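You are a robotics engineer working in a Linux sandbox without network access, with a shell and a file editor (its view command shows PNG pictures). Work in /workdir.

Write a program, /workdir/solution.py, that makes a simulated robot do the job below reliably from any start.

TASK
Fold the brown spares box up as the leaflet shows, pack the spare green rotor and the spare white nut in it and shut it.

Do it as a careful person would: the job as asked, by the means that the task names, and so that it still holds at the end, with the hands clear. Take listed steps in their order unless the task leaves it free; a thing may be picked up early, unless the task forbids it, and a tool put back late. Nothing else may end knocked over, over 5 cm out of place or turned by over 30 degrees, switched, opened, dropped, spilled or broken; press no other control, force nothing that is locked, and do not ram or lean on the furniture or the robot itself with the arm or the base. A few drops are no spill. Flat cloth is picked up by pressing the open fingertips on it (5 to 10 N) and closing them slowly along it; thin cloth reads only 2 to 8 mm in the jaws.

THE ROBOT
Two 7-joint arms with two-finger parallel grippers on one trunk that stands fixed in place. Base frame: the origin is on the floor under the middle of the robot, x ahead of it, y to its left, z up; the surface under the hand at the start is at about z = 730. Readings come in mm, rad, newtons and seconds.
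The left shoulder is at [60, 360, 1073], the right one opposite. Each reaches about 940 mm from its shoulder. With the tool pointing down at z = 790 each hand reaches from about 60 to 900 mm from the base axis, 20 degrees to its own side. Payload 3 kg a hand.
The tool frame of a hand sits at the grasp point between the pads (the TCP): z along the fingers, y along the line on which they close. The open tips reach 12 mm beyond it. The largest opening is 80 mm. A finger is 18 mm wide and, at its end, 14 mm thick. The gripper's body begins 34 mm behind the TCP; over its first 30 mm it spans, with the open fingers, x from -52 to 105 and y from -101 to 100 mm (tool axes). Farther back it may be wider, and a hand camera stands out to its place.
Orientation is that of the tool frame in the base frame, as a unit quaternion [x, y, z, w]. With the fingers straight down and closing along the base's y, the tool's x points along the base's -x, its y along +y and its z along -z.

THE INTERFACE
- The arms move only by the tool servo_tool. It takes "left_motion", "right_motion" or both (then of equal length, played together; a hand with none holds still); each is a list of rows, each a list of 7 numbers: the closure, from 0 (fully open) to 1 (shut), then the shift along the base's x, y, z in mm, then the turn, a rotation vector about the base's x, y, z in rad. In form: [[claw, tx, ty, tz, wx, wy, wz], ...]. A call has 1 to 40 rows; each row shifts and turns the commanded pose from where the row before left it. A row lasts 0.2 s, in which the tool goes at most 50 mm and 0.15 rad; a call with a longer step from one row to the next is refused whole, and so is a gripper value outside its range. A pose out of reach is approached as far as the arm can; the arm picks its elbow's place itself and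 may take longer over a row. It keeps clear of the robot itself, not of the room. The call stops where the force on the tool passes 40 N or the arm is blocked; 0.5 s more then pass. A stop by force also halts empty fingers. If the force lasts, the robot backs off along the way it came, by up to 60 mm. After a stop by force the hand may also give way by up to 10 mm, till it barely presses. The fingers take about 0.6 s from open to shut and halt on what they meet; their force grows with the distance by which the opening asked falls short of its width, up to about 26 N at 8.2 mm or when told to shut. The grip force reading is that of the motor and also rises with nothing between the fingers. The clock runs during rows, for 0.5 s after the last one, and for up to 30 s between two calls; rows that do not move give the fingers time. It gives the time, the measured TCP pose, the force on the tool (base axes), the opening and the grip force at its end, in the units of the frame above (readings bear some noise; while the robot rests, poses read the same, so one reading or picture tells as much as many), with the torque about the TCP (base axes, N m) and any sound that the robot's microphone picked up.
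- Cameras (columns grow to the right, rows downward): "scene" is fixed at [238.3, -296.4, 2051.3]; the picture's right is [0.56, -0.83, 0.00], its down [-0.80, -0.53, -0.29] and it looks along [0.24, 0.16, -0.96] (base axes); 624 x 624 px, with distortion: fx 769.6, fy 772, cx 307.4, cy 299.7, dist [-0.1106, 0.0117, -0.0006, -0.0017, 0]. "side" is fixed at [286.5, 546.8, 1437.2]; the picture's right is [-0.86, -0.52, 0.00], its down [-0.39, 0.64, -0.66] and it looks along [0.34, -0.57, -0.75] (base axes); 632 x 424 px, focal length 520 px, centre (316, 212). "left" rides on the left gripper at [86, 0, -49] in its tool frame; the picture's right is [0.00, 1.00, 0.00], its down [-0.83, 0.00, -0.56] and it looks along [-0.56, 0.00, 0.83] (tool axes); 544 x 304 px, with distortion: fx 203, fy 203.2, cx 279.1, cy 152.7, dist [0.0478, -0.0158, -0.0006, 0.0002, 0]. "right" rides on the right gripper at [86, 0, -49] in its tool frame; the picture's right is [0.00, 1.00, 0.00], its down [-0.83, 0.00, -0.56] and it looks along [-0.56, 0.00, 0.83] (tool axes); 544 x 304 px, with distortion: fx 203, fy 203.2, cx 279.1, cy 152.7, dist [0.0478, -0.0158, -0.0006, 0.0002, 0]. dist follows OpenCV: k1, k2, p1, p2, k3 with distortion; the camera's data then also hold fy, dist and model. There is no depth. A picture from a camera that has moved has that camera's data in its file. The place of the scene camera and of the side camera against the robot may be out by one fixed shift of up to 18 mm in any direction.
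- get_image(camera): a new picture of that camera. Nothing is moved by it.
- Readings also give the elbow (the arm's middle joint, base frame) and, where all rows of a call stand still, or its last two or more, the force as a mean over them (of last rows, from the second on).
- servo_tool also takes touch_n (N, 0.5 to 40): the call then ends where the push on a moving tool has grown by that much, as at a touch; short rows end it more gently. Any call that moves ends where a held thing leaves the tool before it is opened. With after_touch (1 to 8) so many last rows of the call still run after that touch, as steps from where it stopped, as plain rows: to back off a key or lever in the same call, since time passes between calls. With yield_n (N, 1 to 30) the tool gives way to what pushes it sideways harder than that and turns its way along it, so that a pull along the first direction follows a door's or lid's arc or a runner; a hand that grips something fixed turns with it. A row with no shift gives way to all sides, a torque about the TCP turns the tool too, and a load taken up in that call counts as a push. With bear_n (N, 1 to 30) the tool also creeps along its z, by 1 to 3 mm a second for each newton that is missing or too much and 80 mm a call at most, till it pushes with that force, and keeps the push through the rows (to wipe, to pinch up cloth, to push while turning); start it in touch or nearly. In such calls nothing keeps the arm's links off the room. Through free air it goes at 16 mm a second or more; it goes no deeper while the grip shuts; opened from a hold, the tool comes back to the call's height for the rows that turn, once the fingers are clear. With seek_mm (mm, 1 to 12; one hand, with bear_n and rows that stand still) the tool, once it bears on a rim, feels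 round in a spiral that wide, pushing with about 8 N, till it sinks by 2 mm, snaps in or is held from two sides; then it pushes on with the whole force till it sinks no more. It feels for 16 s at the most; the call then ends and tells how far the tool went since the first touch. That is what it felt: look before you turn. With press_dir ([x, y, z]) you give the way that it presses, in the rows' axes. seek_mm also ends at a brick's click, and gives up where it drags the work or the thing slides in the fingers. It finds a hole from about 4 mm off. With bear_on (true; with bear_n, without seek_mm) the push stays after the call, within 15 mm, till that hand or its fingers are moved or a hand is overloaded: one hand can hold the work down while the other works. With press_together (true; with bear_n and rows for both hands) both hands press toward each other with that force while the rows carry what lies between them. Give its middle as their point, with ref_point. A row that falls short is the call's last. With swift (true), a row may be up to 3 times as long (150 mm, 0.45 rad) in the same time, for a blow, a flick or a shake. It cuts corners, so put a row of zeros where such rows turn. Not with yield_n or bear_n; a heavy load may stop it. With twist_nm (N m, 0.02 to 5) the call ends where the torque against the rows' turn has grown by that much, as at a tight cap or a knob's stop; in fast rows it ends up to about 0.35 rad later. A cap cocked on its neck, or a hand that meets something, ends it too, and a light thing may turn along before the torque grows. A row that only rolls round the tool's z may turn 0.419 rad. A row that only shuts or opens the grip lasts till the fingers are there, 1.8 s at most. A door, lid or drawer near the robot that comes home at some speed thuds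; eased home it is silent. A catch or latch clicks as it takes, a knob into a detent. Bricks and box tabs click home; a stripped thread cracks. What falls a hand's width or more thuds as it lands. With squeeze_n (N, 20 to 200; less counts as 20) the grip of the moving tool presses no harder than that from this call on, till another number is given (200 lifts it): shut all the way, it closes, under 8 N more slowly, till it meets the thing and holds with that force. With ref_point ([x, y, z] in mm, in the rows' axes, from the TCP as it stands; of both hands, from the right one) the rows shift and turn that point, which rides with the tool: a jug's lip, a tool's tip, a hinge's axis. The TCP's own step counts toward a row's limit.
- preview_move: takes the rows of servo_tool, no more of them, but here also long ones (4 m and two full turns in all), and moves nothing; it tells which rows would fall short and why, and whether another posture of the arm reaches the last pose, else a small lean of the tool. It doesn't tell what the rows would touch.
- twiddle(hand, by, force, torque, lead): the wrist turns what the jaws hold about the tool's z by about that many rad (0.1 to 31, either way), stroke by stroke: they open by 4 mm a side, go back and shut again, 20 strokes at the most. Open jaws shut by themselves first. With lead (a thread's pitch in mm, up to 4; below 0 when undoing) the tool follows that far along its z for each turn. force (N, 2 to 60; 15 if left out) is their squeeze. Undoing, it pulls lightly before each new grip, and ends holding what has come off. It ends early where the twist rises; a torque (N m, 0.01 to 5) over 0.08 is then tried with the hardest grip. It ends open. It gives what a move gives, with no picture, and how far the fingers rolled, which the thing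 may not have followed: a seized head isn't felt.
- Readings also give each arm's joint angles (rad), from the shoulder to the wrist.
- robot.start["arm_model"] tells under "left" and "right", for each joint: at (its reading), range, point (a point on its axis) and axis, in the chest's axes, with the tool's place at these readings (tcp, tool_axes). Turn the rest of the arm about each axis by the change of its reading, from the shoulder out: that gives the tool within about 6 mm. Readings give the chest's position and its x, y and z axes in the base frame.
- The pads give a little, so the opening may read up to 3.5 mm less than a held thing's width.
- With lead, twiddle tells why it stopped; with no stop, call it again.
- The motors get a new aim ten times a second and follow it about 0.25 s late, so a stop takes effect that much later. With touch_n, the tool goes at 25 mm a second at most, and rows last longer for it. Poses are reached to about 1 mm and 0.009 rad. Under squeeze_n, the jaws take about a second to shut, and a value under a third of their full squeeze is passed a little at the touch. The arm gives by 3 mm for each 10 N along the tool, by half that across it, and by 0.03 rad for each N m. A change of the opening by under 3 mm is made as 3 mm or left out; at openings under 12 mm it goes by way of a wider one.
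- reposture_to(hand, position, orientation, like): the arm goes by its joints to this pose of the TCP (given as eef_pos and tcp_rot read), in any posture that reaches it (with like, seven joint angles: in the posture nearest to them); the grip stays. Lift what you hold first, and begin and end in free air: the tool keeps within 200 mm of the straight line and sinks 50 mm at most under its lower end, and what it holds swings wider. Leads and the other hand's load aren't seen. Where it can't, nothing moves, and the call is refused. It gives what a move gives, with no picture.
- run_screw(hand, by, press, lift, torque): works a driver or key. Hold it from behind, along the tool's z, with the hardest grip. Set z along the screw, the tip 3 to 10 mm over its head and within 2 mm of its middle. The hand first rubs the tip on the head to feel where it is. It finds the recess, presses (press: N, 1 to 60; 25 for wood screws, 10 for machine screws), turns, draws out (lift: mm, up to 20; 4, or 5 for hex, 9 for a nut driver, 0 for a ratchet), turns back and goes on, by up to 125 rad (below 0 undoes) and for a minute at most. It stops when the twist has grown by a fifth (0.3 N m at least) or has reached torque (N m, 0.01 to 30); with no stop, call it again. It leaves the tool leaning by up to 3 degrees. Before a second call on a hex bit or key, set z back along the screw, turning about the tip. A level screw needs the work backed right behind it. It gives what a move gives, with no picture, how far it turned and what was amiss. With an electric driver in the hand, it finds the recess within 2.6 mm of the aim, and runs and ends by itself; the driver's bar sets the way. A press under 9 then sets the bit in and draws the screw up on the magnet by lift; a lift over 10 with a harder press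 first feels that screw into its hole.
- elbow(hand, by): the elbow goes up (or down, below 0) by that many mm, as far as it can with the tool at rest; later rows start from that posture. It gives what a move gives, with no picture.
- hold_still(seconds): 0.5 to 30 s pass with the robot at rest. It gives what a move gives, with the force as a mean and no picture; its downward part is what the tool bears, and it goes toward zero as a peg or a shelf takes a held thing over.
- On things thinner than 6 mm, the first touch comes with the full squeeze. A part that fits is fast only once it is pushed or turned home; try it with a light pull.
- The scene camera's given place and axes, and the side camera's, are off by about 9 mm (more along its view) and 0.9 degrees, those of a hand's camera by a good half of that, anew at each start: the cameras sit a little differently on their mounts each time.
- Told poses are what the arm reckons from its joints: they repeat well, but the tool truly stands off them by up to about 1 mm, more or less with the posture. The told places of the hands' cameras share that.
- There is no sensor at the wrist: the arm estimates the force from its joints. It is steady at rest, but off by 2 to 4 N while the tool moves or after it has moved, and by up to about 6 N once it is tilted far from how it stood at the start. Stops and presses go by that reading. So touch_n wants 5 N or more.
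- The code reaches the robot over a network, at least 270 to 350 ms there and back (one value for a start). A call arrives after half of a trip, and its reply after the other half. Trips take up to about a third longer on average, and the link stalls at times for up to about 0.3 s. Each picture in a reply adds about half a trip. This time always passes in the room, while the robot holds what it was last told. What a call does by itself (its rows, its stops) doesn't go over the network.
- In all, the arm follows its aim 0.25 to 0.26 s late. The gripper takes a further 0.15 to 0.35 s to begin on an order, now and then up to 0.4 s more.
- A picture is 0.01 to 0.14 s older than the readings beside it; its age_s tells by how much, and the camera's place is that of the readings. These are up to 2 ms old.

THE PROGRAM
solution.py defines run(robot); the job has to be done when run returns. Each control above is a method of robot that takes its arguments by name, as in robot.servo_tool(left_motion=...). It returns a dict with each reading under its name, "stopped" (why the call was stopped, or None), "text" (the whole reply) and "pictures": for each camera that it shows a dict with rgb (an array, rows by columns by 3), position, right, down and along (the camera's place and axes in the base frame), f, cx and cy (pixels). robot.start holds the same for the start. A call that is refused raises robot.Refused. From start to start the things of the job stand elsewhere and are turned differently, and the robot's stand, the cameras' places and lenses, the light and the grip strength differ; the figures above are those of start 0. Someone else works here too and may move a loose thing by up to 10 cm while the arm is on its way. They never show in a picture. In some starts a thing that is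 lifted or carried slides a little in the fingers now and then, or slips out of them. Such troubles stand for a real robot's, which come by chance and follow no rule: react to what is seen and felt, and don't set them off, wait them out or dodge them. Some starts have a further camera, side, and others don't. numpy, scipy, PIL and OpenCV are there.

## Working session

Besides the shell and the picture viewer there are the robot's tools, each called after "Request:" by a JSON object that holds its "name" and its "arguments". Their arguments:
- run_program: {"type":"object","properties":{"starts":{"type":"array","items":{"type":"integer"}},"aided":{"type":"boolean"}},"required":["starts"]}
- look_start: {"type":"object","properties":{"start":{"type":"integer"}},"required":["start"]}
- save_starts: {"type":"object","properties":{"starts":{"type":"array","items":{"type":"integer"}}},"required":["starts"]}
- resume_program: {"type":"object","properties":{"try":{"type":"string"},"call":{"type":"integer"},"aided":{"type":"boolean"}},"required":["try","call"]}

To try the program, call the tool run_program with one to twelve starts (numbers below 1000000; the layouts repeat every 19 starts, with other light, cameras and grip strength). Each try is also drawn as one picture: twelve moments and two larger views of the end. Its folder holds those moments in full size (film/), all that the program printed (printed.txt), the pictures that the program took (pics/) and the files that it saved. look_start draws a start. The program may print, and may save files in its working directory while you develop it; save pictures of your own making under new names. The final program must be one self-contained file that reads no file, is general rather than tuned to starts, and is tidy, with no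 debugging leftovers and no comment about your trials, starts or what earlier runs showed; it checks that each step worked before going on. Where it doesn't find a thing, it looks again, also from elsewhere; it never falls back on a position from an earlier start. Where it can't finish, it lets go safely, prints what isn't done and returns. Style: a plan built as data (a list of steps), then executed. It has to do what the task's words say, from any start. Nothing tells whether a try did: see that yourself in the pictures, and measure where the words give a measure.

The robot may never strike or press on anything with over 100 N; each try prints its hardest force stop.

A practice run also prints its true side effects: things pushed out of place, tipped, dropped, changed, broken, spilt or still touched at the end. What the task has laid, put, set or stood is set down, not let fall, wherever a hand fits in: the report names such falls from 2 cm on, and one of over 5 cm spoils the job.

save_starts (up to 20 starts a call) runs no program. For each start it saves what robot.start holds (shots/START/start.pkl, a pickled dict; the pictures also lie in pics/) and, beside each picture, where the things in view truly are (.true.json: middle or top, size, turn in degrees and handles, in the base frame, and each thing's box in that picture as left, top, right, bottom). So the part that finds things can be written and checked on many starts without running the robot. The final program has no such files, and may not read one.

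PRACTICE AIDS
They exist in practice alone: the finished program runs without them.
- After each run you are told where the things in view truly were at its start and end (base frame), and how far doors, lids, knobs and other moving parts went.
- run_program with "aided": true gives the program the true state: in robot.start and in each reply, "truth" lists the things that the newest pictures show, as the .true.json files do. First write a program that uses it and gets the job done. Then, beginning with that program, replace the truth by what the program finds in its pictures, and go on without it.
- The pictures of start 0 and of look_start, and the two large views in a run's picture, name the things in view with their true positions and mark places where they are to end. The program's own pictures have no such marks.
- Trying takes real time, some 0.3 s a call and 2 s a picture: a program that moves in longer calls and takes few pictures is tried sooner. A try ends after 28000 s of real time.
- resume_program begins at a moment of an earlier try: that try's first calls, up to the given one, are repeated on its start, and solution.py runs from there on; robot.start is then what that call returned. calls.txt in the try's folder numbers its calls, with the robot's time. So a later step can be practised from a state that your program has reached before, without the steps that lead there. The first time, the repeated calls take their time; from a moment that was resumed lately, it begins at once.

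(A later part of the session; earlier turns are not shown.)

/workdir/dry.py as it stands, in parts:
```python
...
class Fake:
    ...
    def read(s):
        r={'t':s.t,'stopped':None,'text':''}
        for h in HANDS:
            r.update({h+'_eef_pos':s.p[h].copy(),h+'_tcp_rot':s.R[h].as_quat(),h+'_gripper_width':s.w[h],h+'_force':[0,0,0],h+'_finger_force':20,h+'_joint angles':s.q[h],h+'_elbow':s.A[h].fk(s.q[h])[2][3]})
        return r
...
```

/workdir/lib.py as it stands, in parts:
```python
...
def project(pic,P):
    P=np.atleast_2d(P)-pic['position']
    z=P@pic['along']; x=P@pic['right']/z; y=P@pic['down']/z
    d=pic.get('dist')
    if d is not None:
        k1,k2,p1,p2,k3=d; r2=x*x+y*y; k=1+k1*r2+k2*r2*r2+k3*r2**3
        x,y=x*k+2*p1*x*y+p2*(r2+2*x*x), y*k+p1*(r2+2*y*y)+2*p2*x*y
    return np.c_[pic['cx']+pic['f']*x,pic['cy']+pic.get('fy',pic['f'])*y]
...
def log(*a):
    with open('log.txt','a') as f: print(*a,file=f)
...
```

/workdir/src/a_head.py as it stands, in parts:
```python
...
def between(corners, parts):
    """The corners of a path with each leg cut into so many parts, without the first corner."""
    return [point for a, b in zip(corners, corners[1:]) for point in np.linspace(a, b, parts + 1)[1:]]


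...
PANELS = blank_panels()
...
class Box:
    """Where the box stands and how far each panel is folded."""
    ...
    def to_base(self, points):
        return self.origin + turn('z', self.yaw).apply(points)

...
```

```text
truly, at the end (base frame, mm): brown spares box middle [422.0, -3.0, 731.0], turned -21.0 degrees; spare green rotor middle [435.0, -359.0, 746.0], turned 50.0 degrees; brown spares box inside top [423.0, -1.0, 733.0], turned -21.0 degrees; spare white nut middle [461.0, -451.0, 743.0], turned 20.0 degrees; grey tray middle [440.0, -393.0, 735.0], turned 20.0 degrees; brown spares box right lid wing middle [607.0, 165.0, 731.0], turned to 0.0 degrees (shut 90.0, open 0.0); brown spares box lid flap middle [541.0, 299.0, 731.0], turned to 0.0 degrees (shut 90.0, open 0.0); brown spares box lid middle [503.0, 203.0, 731.0], turned to 0.0 degrees (shut 90.0, open 0.0); brown spares box right back ear middle [575.0, 58.0, 731.0], turned to 0.0 degrees (shut 90.0, open 0.0); brown spares box back wall middle [463.0, 102.0, 731.0], turned to -0.0 degrees (shut 90.0, open 0.0); brown spares box left lid wing middle [401.0, 246.0, 731.0], turned to 0.0 degrees (shut 90.0, open 0.0); blue shorts middle [852.0, 383.0, 763.0], its own corners (two of the hem, then the upper outer ends) [[904.0, 374.0, 731.0], [899.0, 491.0, 731.0], [791.0, 506.0, 733.0], [764.0, 356.0, 733.0]], the middle of its top edge [835.0, 461.0, 731.0], 18% lying open; brown spares box right front ear middle [492.0, -154.0, 731.0], turned to -0.0 degrees (shut 90.0, open 0.0); spares box leaflet middle [800.0, -19.0, 863.0], turned -82.0 degrees; brown spares box inner wall middle [361.0, -159.0, 731.0], turned to 0.0 degrees (shut 90.0, open 0.0); brown spares box left back ear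 middle [351.0, 146.0, 731.0], turned to 0.0 degrees (shut 90.0, open 0.0)
truly, parts that move: brown spares box right side turns from 90 (shut) to 0 (open) degrees: 0 at the start, 0 to 0 on the way, 0 at the end; brown spares box right back ear turns from 90 (shut) to 0 (open) degrees: 0 at the start, 0 to 0 on the way, 0 at the end; brown spares box right front ear turns from 90 (shut) to 0 (open) degrees: -0 at the start, -0 to -0 on the way, -0 at the end; brown spares box front wall turns from 90 (shut) to 0 (open) degrees: -0 at the start, -0 to -0 on the way, -0 at the end; brown spares box back wall turns from 90 (shut) to 0 (open) degrees: -0 at the start, -0 to -0 on the way, -0 at the end; brown spares box wall top turns from 90 (shut) to 0 (open) degrees: -0 at the start, -0 to -0 on the way, -0 at the end; brown spares box inner wall turns from 90 (shut) to 0 (open) degrees: 0 at the start, 0 to 0 on the way, 0 at the end; brown spares box left side turns from 90 (shut) to 0 (open) degrees: 0 at the start, 0 to 0 on the way, 0 at the end

start 25: the program ran to its end; ended at 35 s after 20 calls; force stops 0; side effects: none; picture: runs/078_start25/film.png
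truly, at the start (base frame, mm): brown spares box middle [511.0, 91.0, 731.0], turned -6.0 degrees; spare green rotor middle [403.0, -259.0, 746.0], turned 165.0 degrees; brown spares box inside top [511.0, 93.0, 733.0], turned -6.0 degrees; spare white nut middle [475.0, -195.0, 743.0], turned 135.0 degrees; grey tray middle [431.0, -239.0, 735.0], turned 135.0 degrees; brown spares box back wall middle [522.0, 204.0, 731.0], turned to -0.0 degrees (shut 90.0, open 0.0); brown spares box right back ear middle [642.0, 191.0, 731.0], turned to 0.0 degrees (shut 90.0, open 0.0); brown spares box right side middle [631.0, 79.0, 731.0], turned to 0.0 degrees (shut 90.0, open 0.0); brown spares box left back ear middle [402.0, 216.0, 731.0], turned to 0.0 degrees (shut 90.0, open 0.0); brown spares box lid middle [533.0, 312.0, 731.0], turned to 0.0 degrees (shut 90.0, open 0.0); brown spares box left side middle [391.0, 104.0, 731.0], turned to 0.0 degrees (shut 90.0, open 0.0); brown spares box right lid wing middle [644.0, 303.0, 731.0], turned to 0.0 degrees (shut 90.0, open 0.0); brown spares box front wall middle [499.0, -21.0, 731.0], turned to -0.0 degrees (shut 90.0, open 0.0); brown spares box left lid wing middle [424.0, 326.0, 731.0], turned to 0.0 degrees (shut 90.0, open 0.0); brown spares box inner wall middle [494.0, -75.0, 731.0], turned to -0.0 degrees (shut 90.0, open 0.0); brown spares box wall top middle [496.0, -49.0, 731.0], turned to -0.0 degrees (shut 90.0, open 0.0)
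truly, at the end (base frame, mm): brown spares box middle [511.0, 91.0, 731.0], turned -6.0 degrees; spare green rotor middle [403.0, -259.0, 746.0], turned 165.0 degrees; brown spares box inside top [511.0, 93.0, 733.0], turned -6.0 degrees; spare white nut middle [475.0, -195.0, 743.0], turned 135.0 degrees; grey tray middle [431.0, -239.0, 735.0], turned 135.0 degrees; brown spares box inner wall middle [494.0, -75.0, 731.0], turned to -0.0 degrees (shut 90.0, open 0.0); brown spares box lid flap middle [544.0, 414.0, 731.0], turned to 0.0 degrees (shut 90.0, open 0.0); brown spares box wall top middle [496.0, -49.0, 731.0], turned to -0.0 degrees (shut 90.0, open 0.0); brown spares box lid middle [533.0, 312.0, 731.0], turned to 0.0 degrees (shut 90.0, open 0.0); brown spares box front wall middle [499.0, -21.0, 731.0], turned to -0.0 degrees (shut 90.0, open 0.0); brown spares box left lid wing middle [424.0, 326.0, 731.0], turned to 0.0 degrees (shut 90.0, open 0.0); brown spares box right lid wing middle [644.0, 303.0, 731.0], turned to 0.0 degrees (shut 90.0, open 0.0); brown spares box left front ear middle [379.0, -11.0, 731.0], turned to -0.0 degrees (shut 90.0, open 0.0); brown spares box right front ear middle [619.0, -35.0, 731.0], turned to -0.0 degrees (shut 90.0, open 0.0); brown spares box back wall middle [522.0, 204.0, 731.0], turned to -0.0 degrees (shut 90.0, open 0.0); brown spares box left back ear middle [402.0, 216.0, 731.0], turned to 0.0 degrees (shut 90.0, open 0.0)
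truly, parts that move: brown spares box back wall turns from 90 (shut) to 0 (open) degrees: -0 at the start, -0 to -0 on the way, -0 at the end; brown spares box right back ear turns from 90 (shut) to 0 (open) degrees: 0 at the start, 0 to 0 on the way, 0 at the end; brown spares box right side turns from 90 (shut) to 0 (open) degrees: 0 at the start, 0 to 0 on the way, 0 at the end; brown spares box left back ear turns from 90 (shut) to 0 (open) degrees: 0 at the start, 0 to 0 on the way, 0 at the end; brown spares box lid turns from 90 (shut) to 0 (open) degrees: 0 at the start, 0 to 0 on the way, 0 at the end; brown spares box left side turns from 90 (shut) to 0 (open) degrees: 0 at the start, 0 to 0 on the way, 0 at the end; brown spares box right lid wing turns from 90 (shut) to 0 (open) degrees: 0 at the start, 0 to 0 on the way, 0 at the end; brown spares box front wall turns from 90 (shut) to 0 (open) degrees: -0 at the start, -0 to -0 on the way, -0 at the end

start 26: the program ran to its end; ended at 33 s after 20 calls; force stops 0; side effects: none; picture: runs/078_start26/film.png
truly, at the start (base frame, mm): brown spares box middle [641.0, -5.0, 731.0], turned 3.0 degrees; spare green rotor middle [570.0, -367.0, 746.0], turned 75.0 degrees; brown spares box inside top [641.0, -3.0, 733.0], turned 3.0 degrees; spare white nut middle [633.0, -439.0, 743.0], turned 45.0 degrees; grey tray middle [590.0, -395.0, 735.0], turned 45.0 degrees; brown spares box left back ear middle [514.0, 100.0, 731.0], turned to 0.0 degrees (shut 90.0, open 0.0); brown spares box left lid wing middle [517.0, 212.0, 731.0], turned to 0.0 degrees (shut 90.0, open 0.0); brown spares box left side middle [520.0, -12.0, 731.0], turned to 0.0 degrees (shut 90.0,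 open 0.0); brown spares box back wall middle [634.0, 108.0, 731.0], turned to -0.0 degrees (shut 90.0, open 0.0); brown spares box lid middle [627.0, 216.0, 731.0], turned to 0.0 degrees (shut 90.0, open 0.0); brown spares box left front ear middle [527.0, -127.0, 731.0], turned to -0.0 degrees (shut 90.0, open 0.0); brown spares box inner wall middle [651.0, -172.0, 731.0], turned to 0.0 degrees (shut 90.0, open 0.0); brown spares box right back ear middle [754.0, 115.0, 731.0], turned to 0.0 degrees (shut 90.0, open 0.0); brown spares box lid flap middle [621.0, 319.0, 731.0], turned to 0.0 degrees (shut 90.0, open 0.0); brown spares box wall top middle [649.0, -146.0, 731.0], turned to -0.0 degrees (shut 90.0, open 0.0); brown spares box right lid wing middle [738.0, 225.0, 731.0], turned to 0.0 degrees (shut 90.0, open 0.0)
truly, at the end (base frame, mm): brown spares box middle [641.0, -5.0, 731.0], turned 3.0 degrees; spare green rotor middle [570.0, -367.0, 746.0], turned 75.0 degrees; brown spares box inside top [641.0, -3.0, 733.0], turned 3.0 degrees; spare white nut middle [633.0, -439.0, 743.0], turned 45.0 degrees; grey tray middle [590.0, -395.0, 735.0], turned 45.0 degrees; brown spares box lid flap middle [621.0, 319.0, 731.0], turned to 0.0 degrees (shut 90.0, open 0.0); brown spares box lid middle [627.0, 216.0, 731.0], turned to 0.0 degrees (shut 90.0, open 0.0); brown spares box right lid wing middle [738.0, 225.0, 731.0], turned to 0.0 degrees (shut 90.0, open 0.0); brown spares box left lid wing middle [517.0, 212.0, 731.0], turned to 0.0 degrees (shut 90.0, open 0.0); brown spares box back wall middle [634.0, 108.0, 731.0], turned to -0.0 degrees (shut 90.0, open 0.0); brown spares box right back ear middle [754.0, 115.0, 731.0], turned to 0.0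 degrees (shut 90.0, open 0.0); brown spares box left back ear middle [514.0, 100.0, 731.0], turned to 0.0 degrees (shut 90.0, open 0.0); brown spares box inner wall middle [651.0, -172.0, 731.0], turned to 0.0 degrees (shut 90.0, open 0.0); brown spares box wall top middle [649.0, -146.0, 731.0], turned to -0.0 degrees (shut 90.0, open 0.0); brown spares box front wall middle [647.0, -118.0, 731.0], turned to -0.0 degrees (shut 90.0, open 0.0); brown spares box left front ear middle [527.0, -127.0, 731.0], turned to -0.0 degrees (shut 90.0, open 0.0)
truly, parts that move: brown spares box left back ear turns from 90 (shut) to 0 (open) degrees: 0 at the start, 0 to 0 on the way, 0 at the end; brown spares box left lid wing turns from 90 (shut) to 0 (open) degrees: 0 at the start, 0 to 0 on the way, 0 at the end; brown spares box left side turns from 90 (shut) to 0 (open) degrees: 0 at the start, 0 to 0 on the way, 0 at the end; brown spares box back wall turns from 90 (shut) to 0 (open) degrees: -0 at the start, -0 to -0 on the way, -0 at the end; brown spares box lid turns from 90 (shut) to 0 (open) degrees: 0 at the start, 0 to 0 on the way, 0 at the end; brown spares box left front ear turns from 90 (shut) to 0 (open) degrees: -0 at the start, -0 to -0 on the way, -0 at the end; brown spares box inner wall turns from 90 (shut) to 0 (open) degrees: 0 at the start, 0 to 0 on the way, 0 at the end; brown spares box right back ear turns from 90 (shut) to 0 (open) degrees: 0 at the start, 0 to 0 on the way, 0 at the end

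start 27: the program ran to its end; ended at 34 s after 20 calls; force stops 0; side effects: none; picture: runs/078_start27/film.png
truly, at the start (base frame, mm): brown spares box middle [498.0, 39.0, 731.0], turned -12.0 degrees; spare green rotor middle [566.0, -328.0, 746.0], turned 169.0 degrees; brown spares box inside top [499.0, 41.0, 733.0], turned -12.0 degrees; spare white nut middle [634.0, -260.0, 743.0], turned 139.0 degrees; brown spares box right lid wing middle [654.0, 236.0, 731.0], turned to 0.0 degrees (shut 90.0, open 0.0); brown spares box right back ear middle [640.0, 124.0, 731.0], turned to 0.0 degrees (shut 90.0, open 0.0); grey tray middle [593.0, -307.0, 735.0], turned 139.0 degrees; spares box leaflet middle [869.0, 39.0, 863.0], turned -83.0 degrees; brown spares box lid middle [545.0, 256.0, 731.0], turned to 0.0 degrees (shut 90.0, open 0.0); brown spares box back wall middle [522.0, 150.0, 731.0], turned to -0.0 degrees (shut 90.0, open 0.0); brown spares box right side middle [616.0, 14.0, 731.0], turned to 0.0 degrees (shut 90.0, open 0.0); brown spares box inner wall middle [463.0, -124.0, 731.0], turned to 0.0 degrees (shut 90.0, open 0.0); brown spares box lid flap middle [567.0, 357.0, 731.0], turned to 0.0 degrees (shut 90.0, open 0.0); brown spares box wall top middle [469.0, -98.0, 731.0], turned to -0.0 degrees (shut 90.0, open 0.0); brown spares box right front ear middle [592.0, -98.0, 731.0], turned to -0.0 degrees (shut 90.0, open 0.0); brown spares box front wall middle [474.0, -71.0, 731.0], turned to -0.0 degrees (shut 90.0, open 0.0)
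truly, at the end (base frame, mm): brown spares box middle [498.0, 39.0, 731.0], turned -12.0 degrees; spare green rotor middle [566.0, -328.0, 746.0], turned 169.0 degrees; brown spares box inside top [499.0, 41.0, 733.0], turned -12.0 degrees; spare white nut middle [634.0, -260.0, 743.0], turned 139.0 degrees; grey tray middle [593.0, -307.0, 735.0], turned 139.0 degrees; brown spares box lid flap middle [567.0, 357.0, 731.0], turned to 0.0 degrees (shut 90.0, open 0.0); brown spares box lid middle [545.0, 256.0, 731.0], turned to 0.0 degrees (shut 90.0, open 0.0); brown spares box right front ear middle [592.0, -98.0, 731.0], turned to -0.0 degrees (shut 90.0, open 0.0); brown spares box right lid wing middle [654.0, 236.0, 731.0], turned to 0.0 degrees (shut 90.0, open 0.0); brown spares box left lid wing middle [437.0, 282.0, 731.0], turned to 0.0 degrees (shut 90.0, open 0.0); brown spares box inner wall middle [463.0, -124.0, 731.0], turned to 0.0 degrees (shut 90.0, open 0.0); brown spares box back wall middle [522.0, 150.0, 731.0], turned to -0.0 degrees (shut 90.0, open 0.0); brown spares box wall top middle [469.0, -98.0, 731.0], turned to -0.0 degrees (shut 90.0, open 0.0); yellow t-shirt middle [879.0, -353.0, 765.0], its own corners (two of the hem, then the upper outer ends) [[960.0, -358.0, 732.0], [884.0, -376.0, 731.0], [863.0, -255.0, 731.0], [940.0, -426.0, 733.0]], the middle of its top edge [787.0, -300.0, 732.0], 17% lying open; brown spares box front wall middle [474.0, -71.0, 731.0], turned to -0.0 degrees (shut 90.0, open 0.0); brown spares box right back ear middle [640.0, 124.0, 731.0], turned to 0.0 degrees (shut 90.0, open 0.0)
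truly, parts that move: brown spares box right lid wing turns from 90 (shut) to 0 (open) degrees: 0 at the start, 0 to 0 on the way, 0 at the end; brown spares box right back ear turns from 90 (shut) to 0 (open) degrees: 0 at the start, 0 to 0 on the way, 0 at the end; brown spares box lid turns from 90 (shut) to 0 (open) degrees: 0 at the start, 0 to 0 on the way, 0 at the end; brown spares box back wall turns from 90 (shut) to 0 (open) degrees: -0 at the start, -0 to -0 on the way, -0 at the end; brown spares box right side turns from 90 (shut) to 0 (open) degrees: 0 at the start, 0 to 0 on the way, 0 at the end; brown spares box inner wall turns from 90 (shut) to 0 (open) degrees: 0 at the start, 0 to 0 on the way, 0 at the end; brown spares box lid flap turns from 90 (shut) to 0 (open) degrees: 0 at the start, 0 to 0 on the way, 0 at the end; brown spares box wall top turns from 90 (shut) to 0 (open) degrees: -0 at the start, -0 to -0 on the way, -0 at the end

start 28: the program ran to its end; ended at 35 s after 20 calls; force stops 0; side effects: none; picture: runs/078_start28/film.png
truly, at the start (base frame, mm): brown spares box middle [467.0, 1.0, 731.0], turned 24.0 degrees; spare green rotor middle [489.0, -362.0, 746.0], turned -95.0 degrees; brown spares box inside top [466.0, 2.0, 733.0], turned 24.0 degrees; spare white nut middle [415.0, -302.0, 743.0], turned -125.0 degrees; brown spares box back wall middle [421.0, 105.0, 731.0], turned to -0.0 degrees (shut 90.0, open 0.0); brown spares box right back ear middle [532.0, 153.0, 731.0], turned to 0.0 degrees (shut 90.0, open 0.0); brown spares box right side middle [577.0, 50.0, 731.0], turned to 0.0 degrees (shut 90.0, open 0.0); grey tray middle [465.0, -338.0, 735.0], turned -125.0 degrees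; brown spares box lid middle [378.0, 203.0, 731.0], turned to -0.0 degrees (shut 90.0, open 0.0); brown spares box left back ear middle [311.0, 55.0, 731.0], turned to 0.0 degrees (shut 90.0, open 0.0); brown spares box left side middle [357.0, -48.0, 731.0], turned to 0.0 degrees (shut 90.0, open 0.0); brown spares box front wall middle [513.0, -103.0, 731.0], turned to -0.0 degrees (shut 90.0, open 0.0); brown spares box right lid wing middle [478.0, 251.0, 731.0], turned to 0.0 degrees (shut 90.0, open 0.0); brown spares box right front ear middle [624.0, -56.0, 731.0], turned to -0.0 degrees (shut 90.0, open 0.0); brown spares box wall top middle [524.0, -128.0, 731.0], turned to -0.0 degrees (shut 90.0, open 0.0); brown spares box left front ear middle [403.0, -153.0, 731.0], turned to -0.0 degrees (shut 90.0, open 0.0)
truly, at the end (base frame, mm): brown spares box middle [467.0, 1.0, 731.0], turned 24.0 degrees; spare green rotor middle [489.0, -362.0, 746.0], turned -95.0 degrees; brown spares box inside top [466.0, 2.0, 733.0], turned 24.0 degrees; spare white nut middle [415.0, -302.0, 743.0], turned -125.0 degrees; grey tray middle [465.0, -338.0, 735.0], turned -125.0 degrees; brown spares box lid flap middle [336.0, 298.0, 731.0], turned to 0.0 degrees (shut 90.0, open 0.0); brown spares box left front ear middle [403.0, -153.0, 731.0], turned to -0.0 degrees (shut 90.0, open 0.0); brown spares box lid middle [378.0, 203.0, 731.0], turned to -0.0 degrees (shut 90.0, open 0.0); brown spares box right lid wing middle [478.0, 251.0, 731.0], turned to 0.0 degrees (shut 90.0, open 0.0); brown spares box inner wall middle [535.0, -152.0, 731.0], turned to -0.0 degrees (shut 90.0, open 0.0); brown spares box wall top middle [524.0, -128.0, 731.0], turned to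 -0.0 degrees (shut 90.0, open 0.0); brown spares box left lid wing middle [275.0, 161.0, 731.0], turned to 0.0 degrees (shut 90.0, open 0.0); brown spares box front wall middle [513.0, -103.0, 731.0], turned to -0.0 degrees (shut 90.0, open 0.0); brown spares box back wall middle [421.0, 105.0, 731.0], turned to -0.0 degrees (shut 90.0, open 0.0); brown spares box right back ear middle [532.0, 153.0, 731.0], turned to 0.0 degrees (shut 90.0, open 0.0); brown spares box left side middle [357.0, -48.0, 731.0], turned to 0.0 degrees (shut 90.0, open 0.0)
truly, parts that move: brown spares box back wall turns from 90 (shut) to 0 (open) degrees: -0 at the start, -0 to -0 on the way, -0 at the end; brown spares box right back ear turns from 90 (shut) to 0 (open) degrees: 0 at the start, 0 to 0 on the way, 0 at the end; brown spares box right side turns from 90 (shut) to 0 (open) degrees: 0 at the start, 0 to 0 on the way, 0 at the end; brown spares box lid turns from 90 (shut) to 0 (open) degrees: -0 at the start, -0 to -0 on the way, -0 at the end; brown spares box left back ear turns from 90 (shut) to 0 (open) degrees: 0 at the start, 0 to 0 on the way, 0 at the end; brown spares box left side turns from 90 (shut) to 0 (open) degrees: 0 at the start, 0 to 0 on the way, 0 at the end; brown spares box front wall turns from 90 (shut) to 0 (open) degrees: -0 at the start, -0 to -0 on the way, -0 at the end; brown spares box right lid wing turns from 90 (shut) to 0 (open) degrees: 0 at the start, 0 to 0 on the way, 0 at the end
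```

```bash
cd /workdir && cat > my/looks.py <<'E'
import sys; sys.path.insert(0,'/workdir')
import glob,pickle,numpy as np,cv2
from PIL import Image
def looks(pat,tag=None):
    for f in sorted(glob.glob(f'/workdir/runs/{pat}/look*.pkl')):
        d=pickle.load(open(f,'rb'))
        if tag is None or d['tag']==tag: d['file']=f[14:]; yield d
def sheet(ims,cols,name,scale=1):
    h=max(i.shape[0] for i in ims); w=max(i.shape[1] for i in ims); rows=-(-len(ims)//cols); S=np.zeros((rows*h,cols*w,3),'u1')
    for k,i in enumerate(ims):
        if i.ndim==2: i=np.dstack([i]*3)
        S[k//cols*h:k//cols*h+i.shape[0],k%cols*w:k%cols*w+i.shape[1]]=i
    if scale!=1: S=cv2.resize(S,None,fx=scale,fy=scale,interpolation=cv2.INTER_AREA if scale<1 else cv2.INTER_CUBIC)
    Image.fromarray(S).save(f'/workdir/my/{name}.png')
E
python3 - <<'E'
import sys; sys.path.insert(0,'/workdir/my')
from looks import *
ims=[]
for s in (19,23,24,26,28):
    for d in looks(f'078_start{s}','survey'): ims+=[p['rgb'] for p in d['pics']]
sheet(ims,4,'a',0.8)
E
```

```text
(no output)
```

View /workdir/my/a.png

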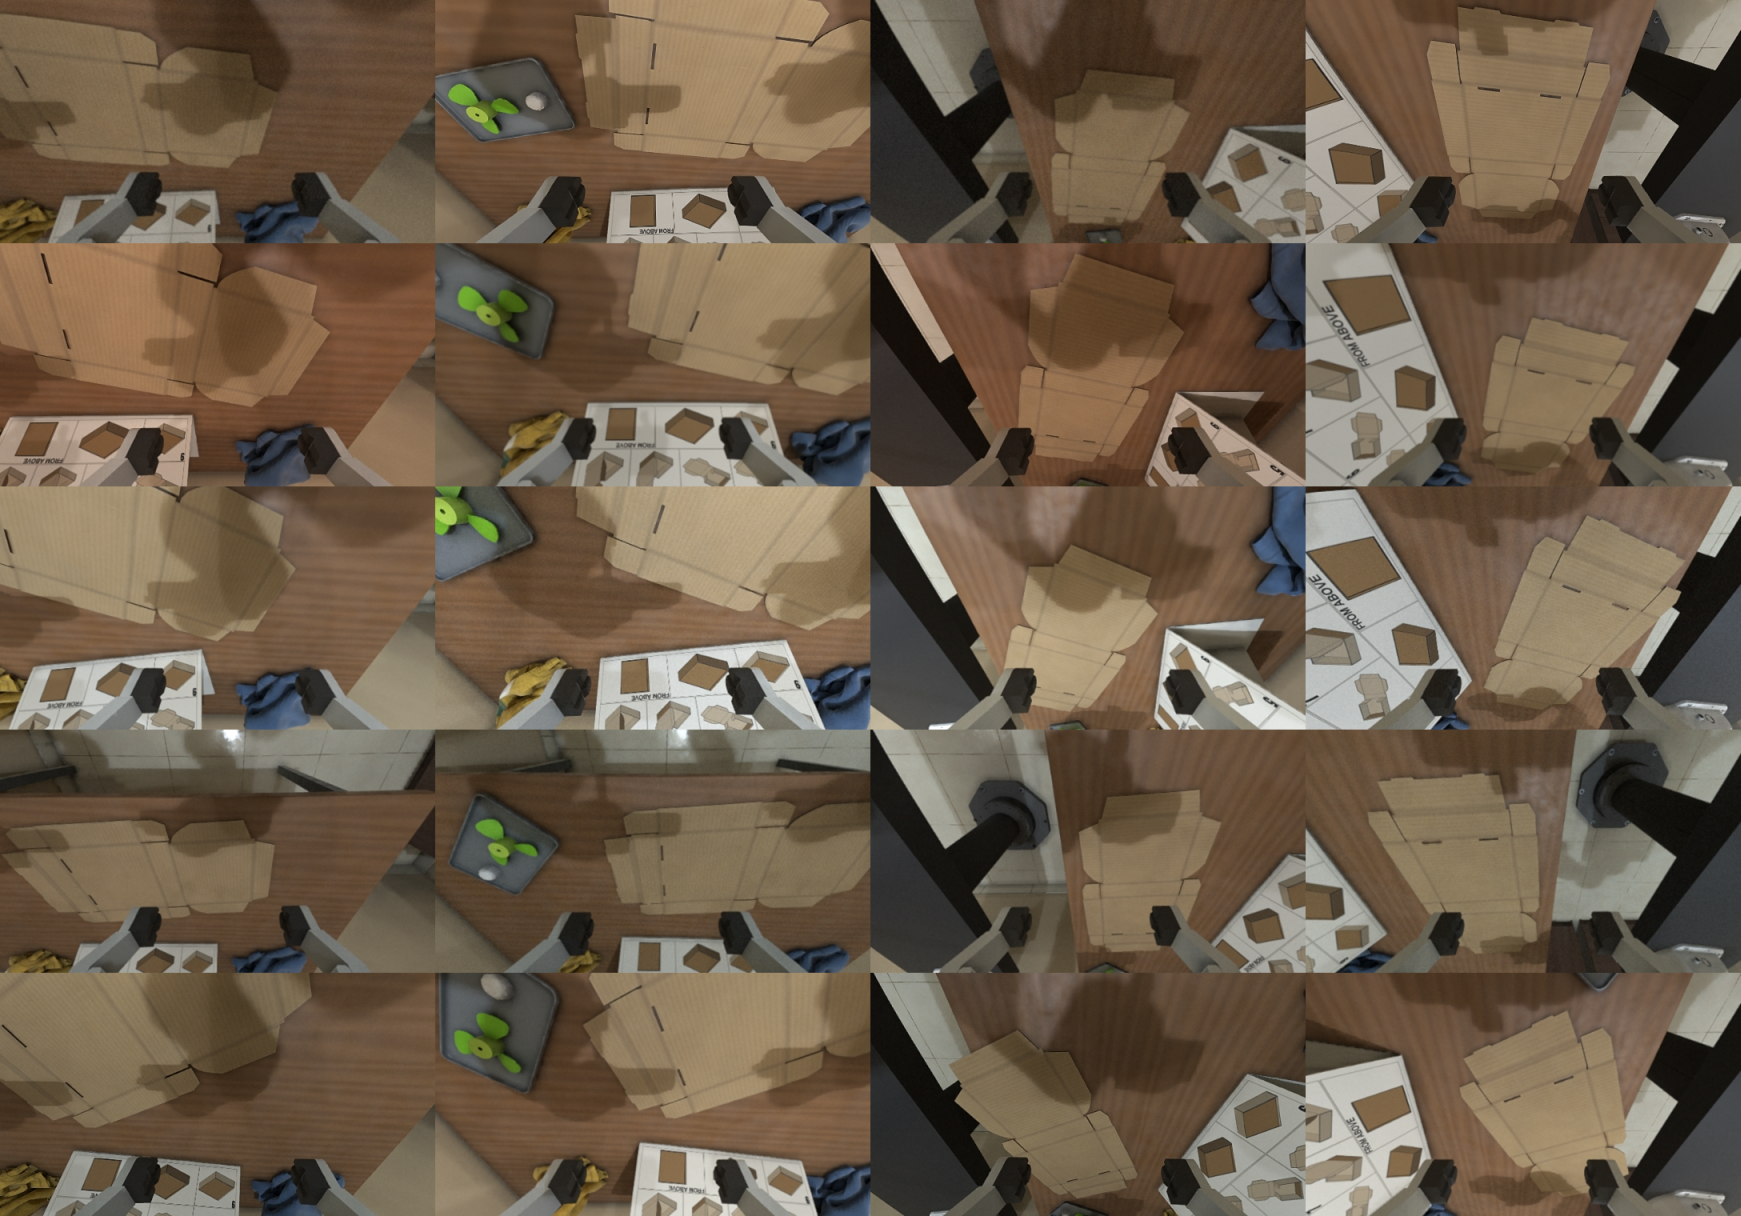

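```bash
cd /workdir && python3 - <<'E'
import sys; sys.path.insert(0,'/workdir/my')
from looks import *
import matplotlib
ims=[]
for s in (19,23,24,26,28):
    for d in looks(f'078_start{s}','survey'):
        for p in d['pics']:
            I=cv2.GaussianBlur(p['rgb'].astype('f4'),(0,0),1.0)+1; R,G,B=I.transpose(2,0,1)
            hue=(G-B)/np.maximum(R-B,1); sat=(R-B)/R
            c=cv2.applyColorMap(np.clip((hue-0.2)/0.6*255,0,255).astype('u1'),cv2.COLORMAP_TURBO)[...,::-1].copy(); c[sat<0.2]=0
            ims.append(c)
sheet(ims,4,'a',0.8)
E
```

```text
Traceback (most recent call last):
  File "<stdin>", line 3, in <module>
ModuleNotFoundError: No module named 'matplotlib'
```

View /workdir/my/a.png

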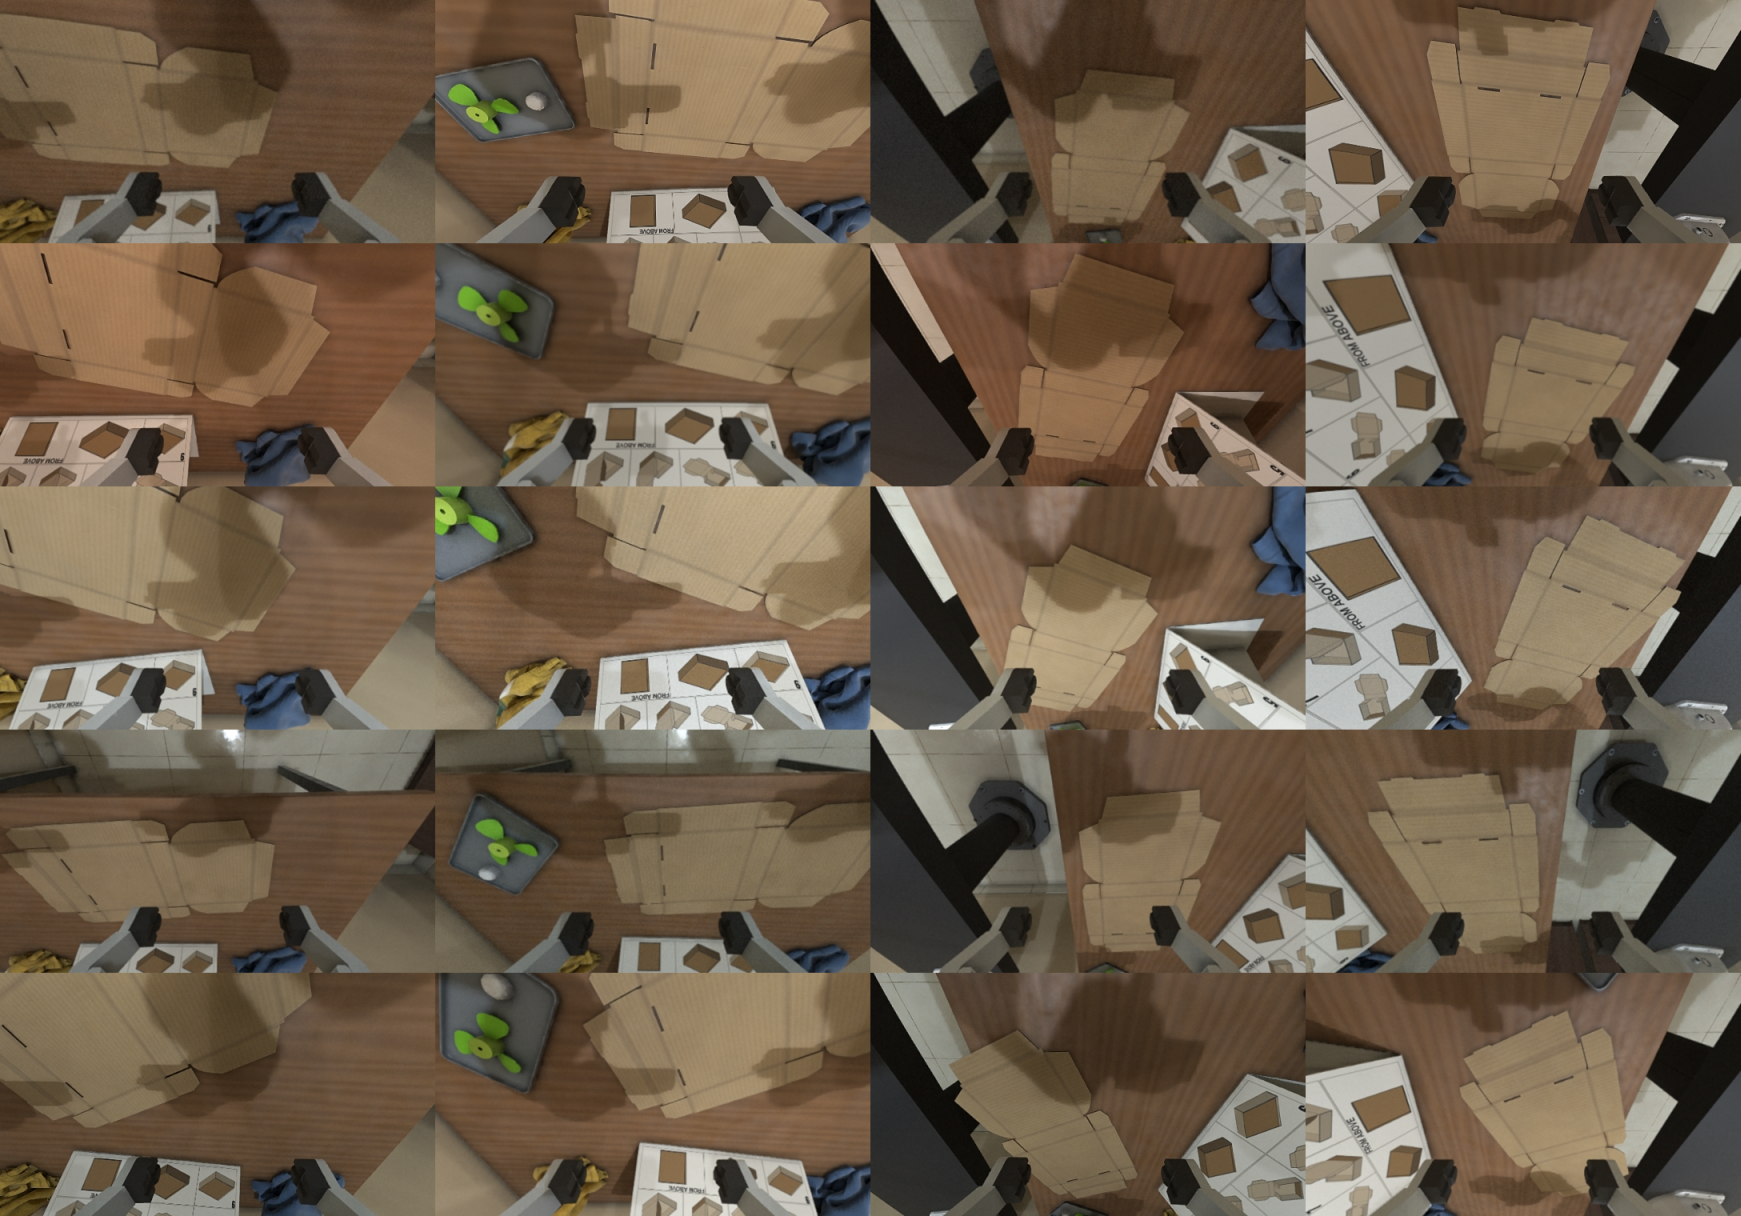

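```bash
cd /workdir && python3 - <<'E'
import sys; sys.path.insert(0,'/workdir/my')
from looks import *
ims=[]
for s in (19,23,24):
    for d in looks(f'078_start{s}','survey'):
        for p in d['pics']:
            I=cv2.GaussianBlur(p['rgb'].astype('f4'),(0,0),1.0)+1; R,G,B=I.transpose(2,0,1)
            hue=(G-B)/np.maximum(R-B,1); sat=(R-B)/R
            c=cv2.applyColorMap(np.clip((hue-0.2)/0.6*255,0,255).astype('u1'),cv2.COLORMAP_TURBO)[...,::-1].copy(); c[sat<0.2]=0
            ims.append(c)
sheet(ims,4,'a',0.75)
E
```

```text
(no output)
```

View /workdir/my/a.png

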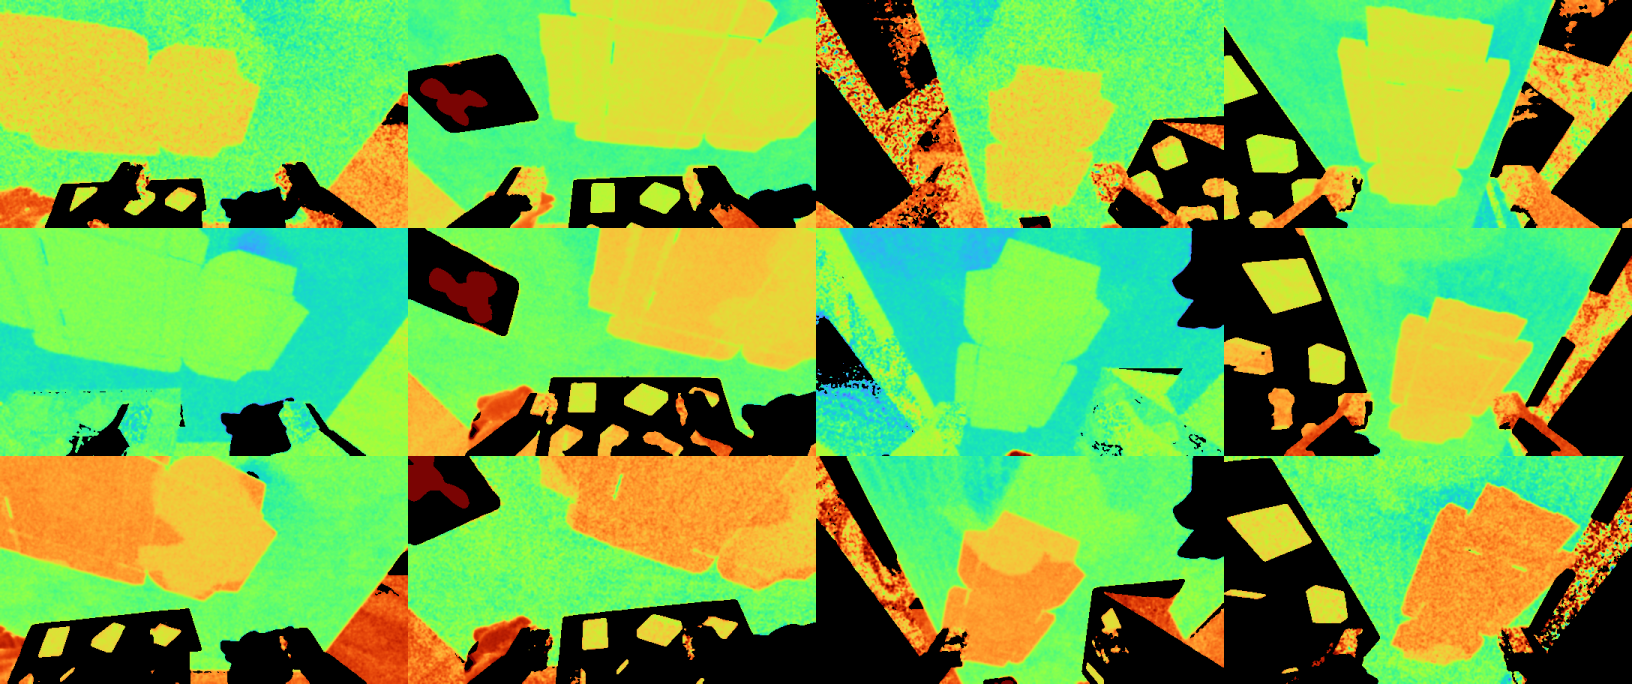

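```bash
cd /workdir && cat > my/chroma.py <<'E'
import sys; sys.path.insert(0,'/workdir/my')
from looks import *
from lib import project
exec(open('/workdir/src/a_head.py').read())
np.set_printoptions(precision=2,suppress=True,linewidth=200)
for d in looks('078_start*','survey'):
    b=Box(*d['true'])
    for k in (0,1):
        C=[];T=[];F=[]
        for p in d['pics'][k::2]:
            I=np.log(cv2.GaussianBlur(p['rgb'].astype('f4'),(0,0),1.2)+2); ch=np.dstack([I[...,0]-I[...,1],I[...,1]-I[...,2],I[...,1]])
            m=np.zeros(I.shape[:2],'u1')
            for P in PANELS.values():
                o=np.array(P.outline,float); o=np.array(between(list(o)+[o[0]],8))
                q=project(p,b.to_base(np.c_[o,np.full(len(o),3)])); cv2.fillPoly(m,[np.clip(q,-2000,2000).astype('i4')],1)
            m=cv2.morphologyEx(m,cv2.MORPH_CLOSE,np.ones((7,7)))
            inn=cv2.erode(m,np.ones((13,13)))>0; ring=(cv2.dilate(m,np.ones((41,41)))>0)&~(cv2.dilate(m,np.ones((15,15)))>0)
            inn[205:]=0; ring[205:]=0
            C.append(ch[inn]);T.append(ch[ring]); F.append(ch[285:300,100:125].reshape(-1,3))
        C,T,F=[np.concatenate(a) for a in (C,T,F)]
        s=lambda a:1.48*np.median(np.abs(a-np.median(a,0)),0)
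        t=np.median(T,0)
        print(d['file'][4:11],k,'table',t,'card-t',np.median(C,0)-t,'sdC',s(C)[:2],'sdT',s(T)[:2],'fing-t',(np.median(F,0)-t)[:2])
E
python3 my/chroma.py
```

```text
start19 0 table [0.31 0.36 4.21] card-t [-0.13 -0.06  0.44] sdC [0.01 0.02] sdT [0.04 0.09] fing-t [-0.24 -0.22]
start19 1 table [0.3  0.32 4.42] card-t [-0.12 -0.04  0.4 ] sdC [0.01 0.01] sdT [0.04 0.07] fing-t [-0.27 -0.25]
start20 0 table [0.29 0.33 4.18] card-t [-0.13 -0.06  0.54] sdC [0.01 0.01] sdT [0.03 0.07] fing-t [-0.28 -0.27]
start20 1 table [0.26 0.28 4.3 ] card-t [-0.12 -0.03  0.45] sdC [0.01 0.01] sdT [0.03 0.07] fing-t [-0.28 -0.24]
start21 0 table [0.35 0.38 4.3 ] card-t [-0.11 -0.03  0.3 ] sdC [0.02 0.04] sdT [0.04 0.08] fing-t [-0.27 -0.27]
start21 1 table [0.28 0.32 4.37] card-t [-0.11 -0.02  0.39] sdC [0.01 0.01] sdT [0.03 0.07] fing-t [-0.26 -0.23]
start22 0 table [0.28 0.31 4.36] card-t [-0.12 -0.03  0.38] sdC [0.01 0.02] sdT [0.03 0.06] fing-t [-0.24 -0.2 ]
start22 1 table [0.21 0.22 4.49] card-t [-0.1   0.03  0.34] sdC [0.01 0.01] sdT [0.04 0.08] fing-t [-0.23 -0.17]
start23 0 table [0.39 0.38 4.33] card-t [-0.11 -0.03  0.34] sdC [0.02 0.04] sdT [0.03 0.06] fing-t [-0.26 -0.27]
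start23 1 table [0.26 0.28 4.47] card-t [-0.1   0.01  0.35] sdC [0.01 0.01] sdT [0.03 0.07] fing-t [-0.23 -0.17]
start24 0 table [0.26 0.29 4.54] card-t [-0.13 -0.04  0.42] sdC [0.01 0.03] sdT [0.03 0.07] fing-t [-0.24 -0.22]
start24 1 table [0.23 0.24 4.61] card-t [-0.11 -0.02  0.35] sdC [0.01 0.01] sdT [0.05 0.09] fing-t [-0.23 -0.18]
start25 0 table [0.32 0.34 4.31] card-t [-0.1  -0.02  0.31] sdC [0.03 0.05] sdT [0.02 0.04] fing-t [-0.23 -0.2 ]
start25 1 table [0.25 0.27 4.47] card-t [-0.09  0.02  0.32] sdC [0.01 0.02] sdT [0.03 0.06] fing-t [-0.23 -0.16]
start26 0 table [0.27 0.31 4.34] card-t [-0.12 -0.04  0.38] sdC [0.01 0.01] sdT [0.02 0.04] fing-t [-0.26 -0.25]
start26 1 table [0.24 0.29 4.42] card-t [-0.11 -0.02  0.33] sdC [0.01 0.01] sdT [0.05 0.1 ] fing-t [-0.25 -0.22]
start27 0 table [0.28 0.34 4.57] card-t [-0.12 -0.01  0.29] sdC [0.03 0.04] sdT [0.03 0.07] fing-t [-0.23 -0.19]
start27 1 table [0.31 0.34 4.24] card-t [-0.13 -0.    0.35] sdC [0.01 0.01] sdT [0.04 0.08] fing-t [-0.25 -0.19]
start28 0 table [0.26 0.32 4.24] card-t [-0.12 -0.04  0.46] sdC [0.01 0.02] sdT [0.05 0.1 ] fing-t [-0.25 -0.25]
start28 1 table [0.27 0.3  4.47] card-t [-0.13 -0.04  0.41] sdC [0.01 0.01] sdT [0.04 0.09] fing-t [-0.25 -0.22]
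```

```bash
cd /workdir && python3 - <<'E'
import sys; sys.path.insert(0,'/workdir/my')
from looks import *
ims=[]
for pat in ('073*','075*','076*','077*'):
    for d in looks(pat):
        if len(d['pics'])==2 and d['tag'] not in ('rotor','nut') or d['tag'] in('rotor','nut') and len(d['pics'])==2 and abs(d['pics'][0]['position'][1]-400)<60:
            print(d['file'],d['tag'],{k:round(v) for k,v in d['true'][3].items() if abs(v)>3} if d['tag'] in('far side','shut') else '')
            if d['tag'] in('near side','front ears','back ears','flap','back wall','shut'): ims+=[p['rgb'] for p in d['pics']]
sheet(ims[:12],4,'a',0.85)
E
```

```text
073_start0/look01.pkl near side 
073_start0/look02.pkl far side {'far side': 71, 'near side': 73, 'near front ear': -6, 'near back ear': -6}
073_start0/look03.pkl front ears 
073_start0/look04.pkl front wall 
073_start0/look05.pkl back ears 
075_start0/look01.pkl far wing 
075_start0/look02.pkl near wing 
075_start0/look03.pkl near wing 
075_start0/look04.pkl flap 
075_start0/look05.pkl flap 
075_start0/look06.pkl back wall 
075_start0/look08.pkl rotor 
075_start0/look10.pkl nut 
075_start0/look11.pkl shut {'front wall': 89, 'wall top': 88, 'inner wall': 92, 'back wall': 52, 'lid': 50, 'flap': 92, 'far side': 89, 'far front ear': 90, 'far back ear': 88, 'far wing': 91, 'near side': 89, 'near front ear': 90, 'near back ear': 88, 'near wing': 91}
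076_start0/look01.pkl flap 
076_start0/look03.pkl rotor 
076_start0/look05.pkl nut 
076_start0/look06.pkl back wall 
076_start0/look07.pkl back wall 
077_start0/look01.pkl back wall 
077_start0/look02.pkl shut {'front wall': 89, 'wall top': 88, 'inner wall': 92, 'back wall': 89, 'lid': 93, 'flap': 88, 'far side': 89, 'far front ear': 90, 'far back ear': 90, 'far wing': 91, 'near side': 89, 'near front ear': 90, 'near back ear': 90, 'near wing': 91}
```

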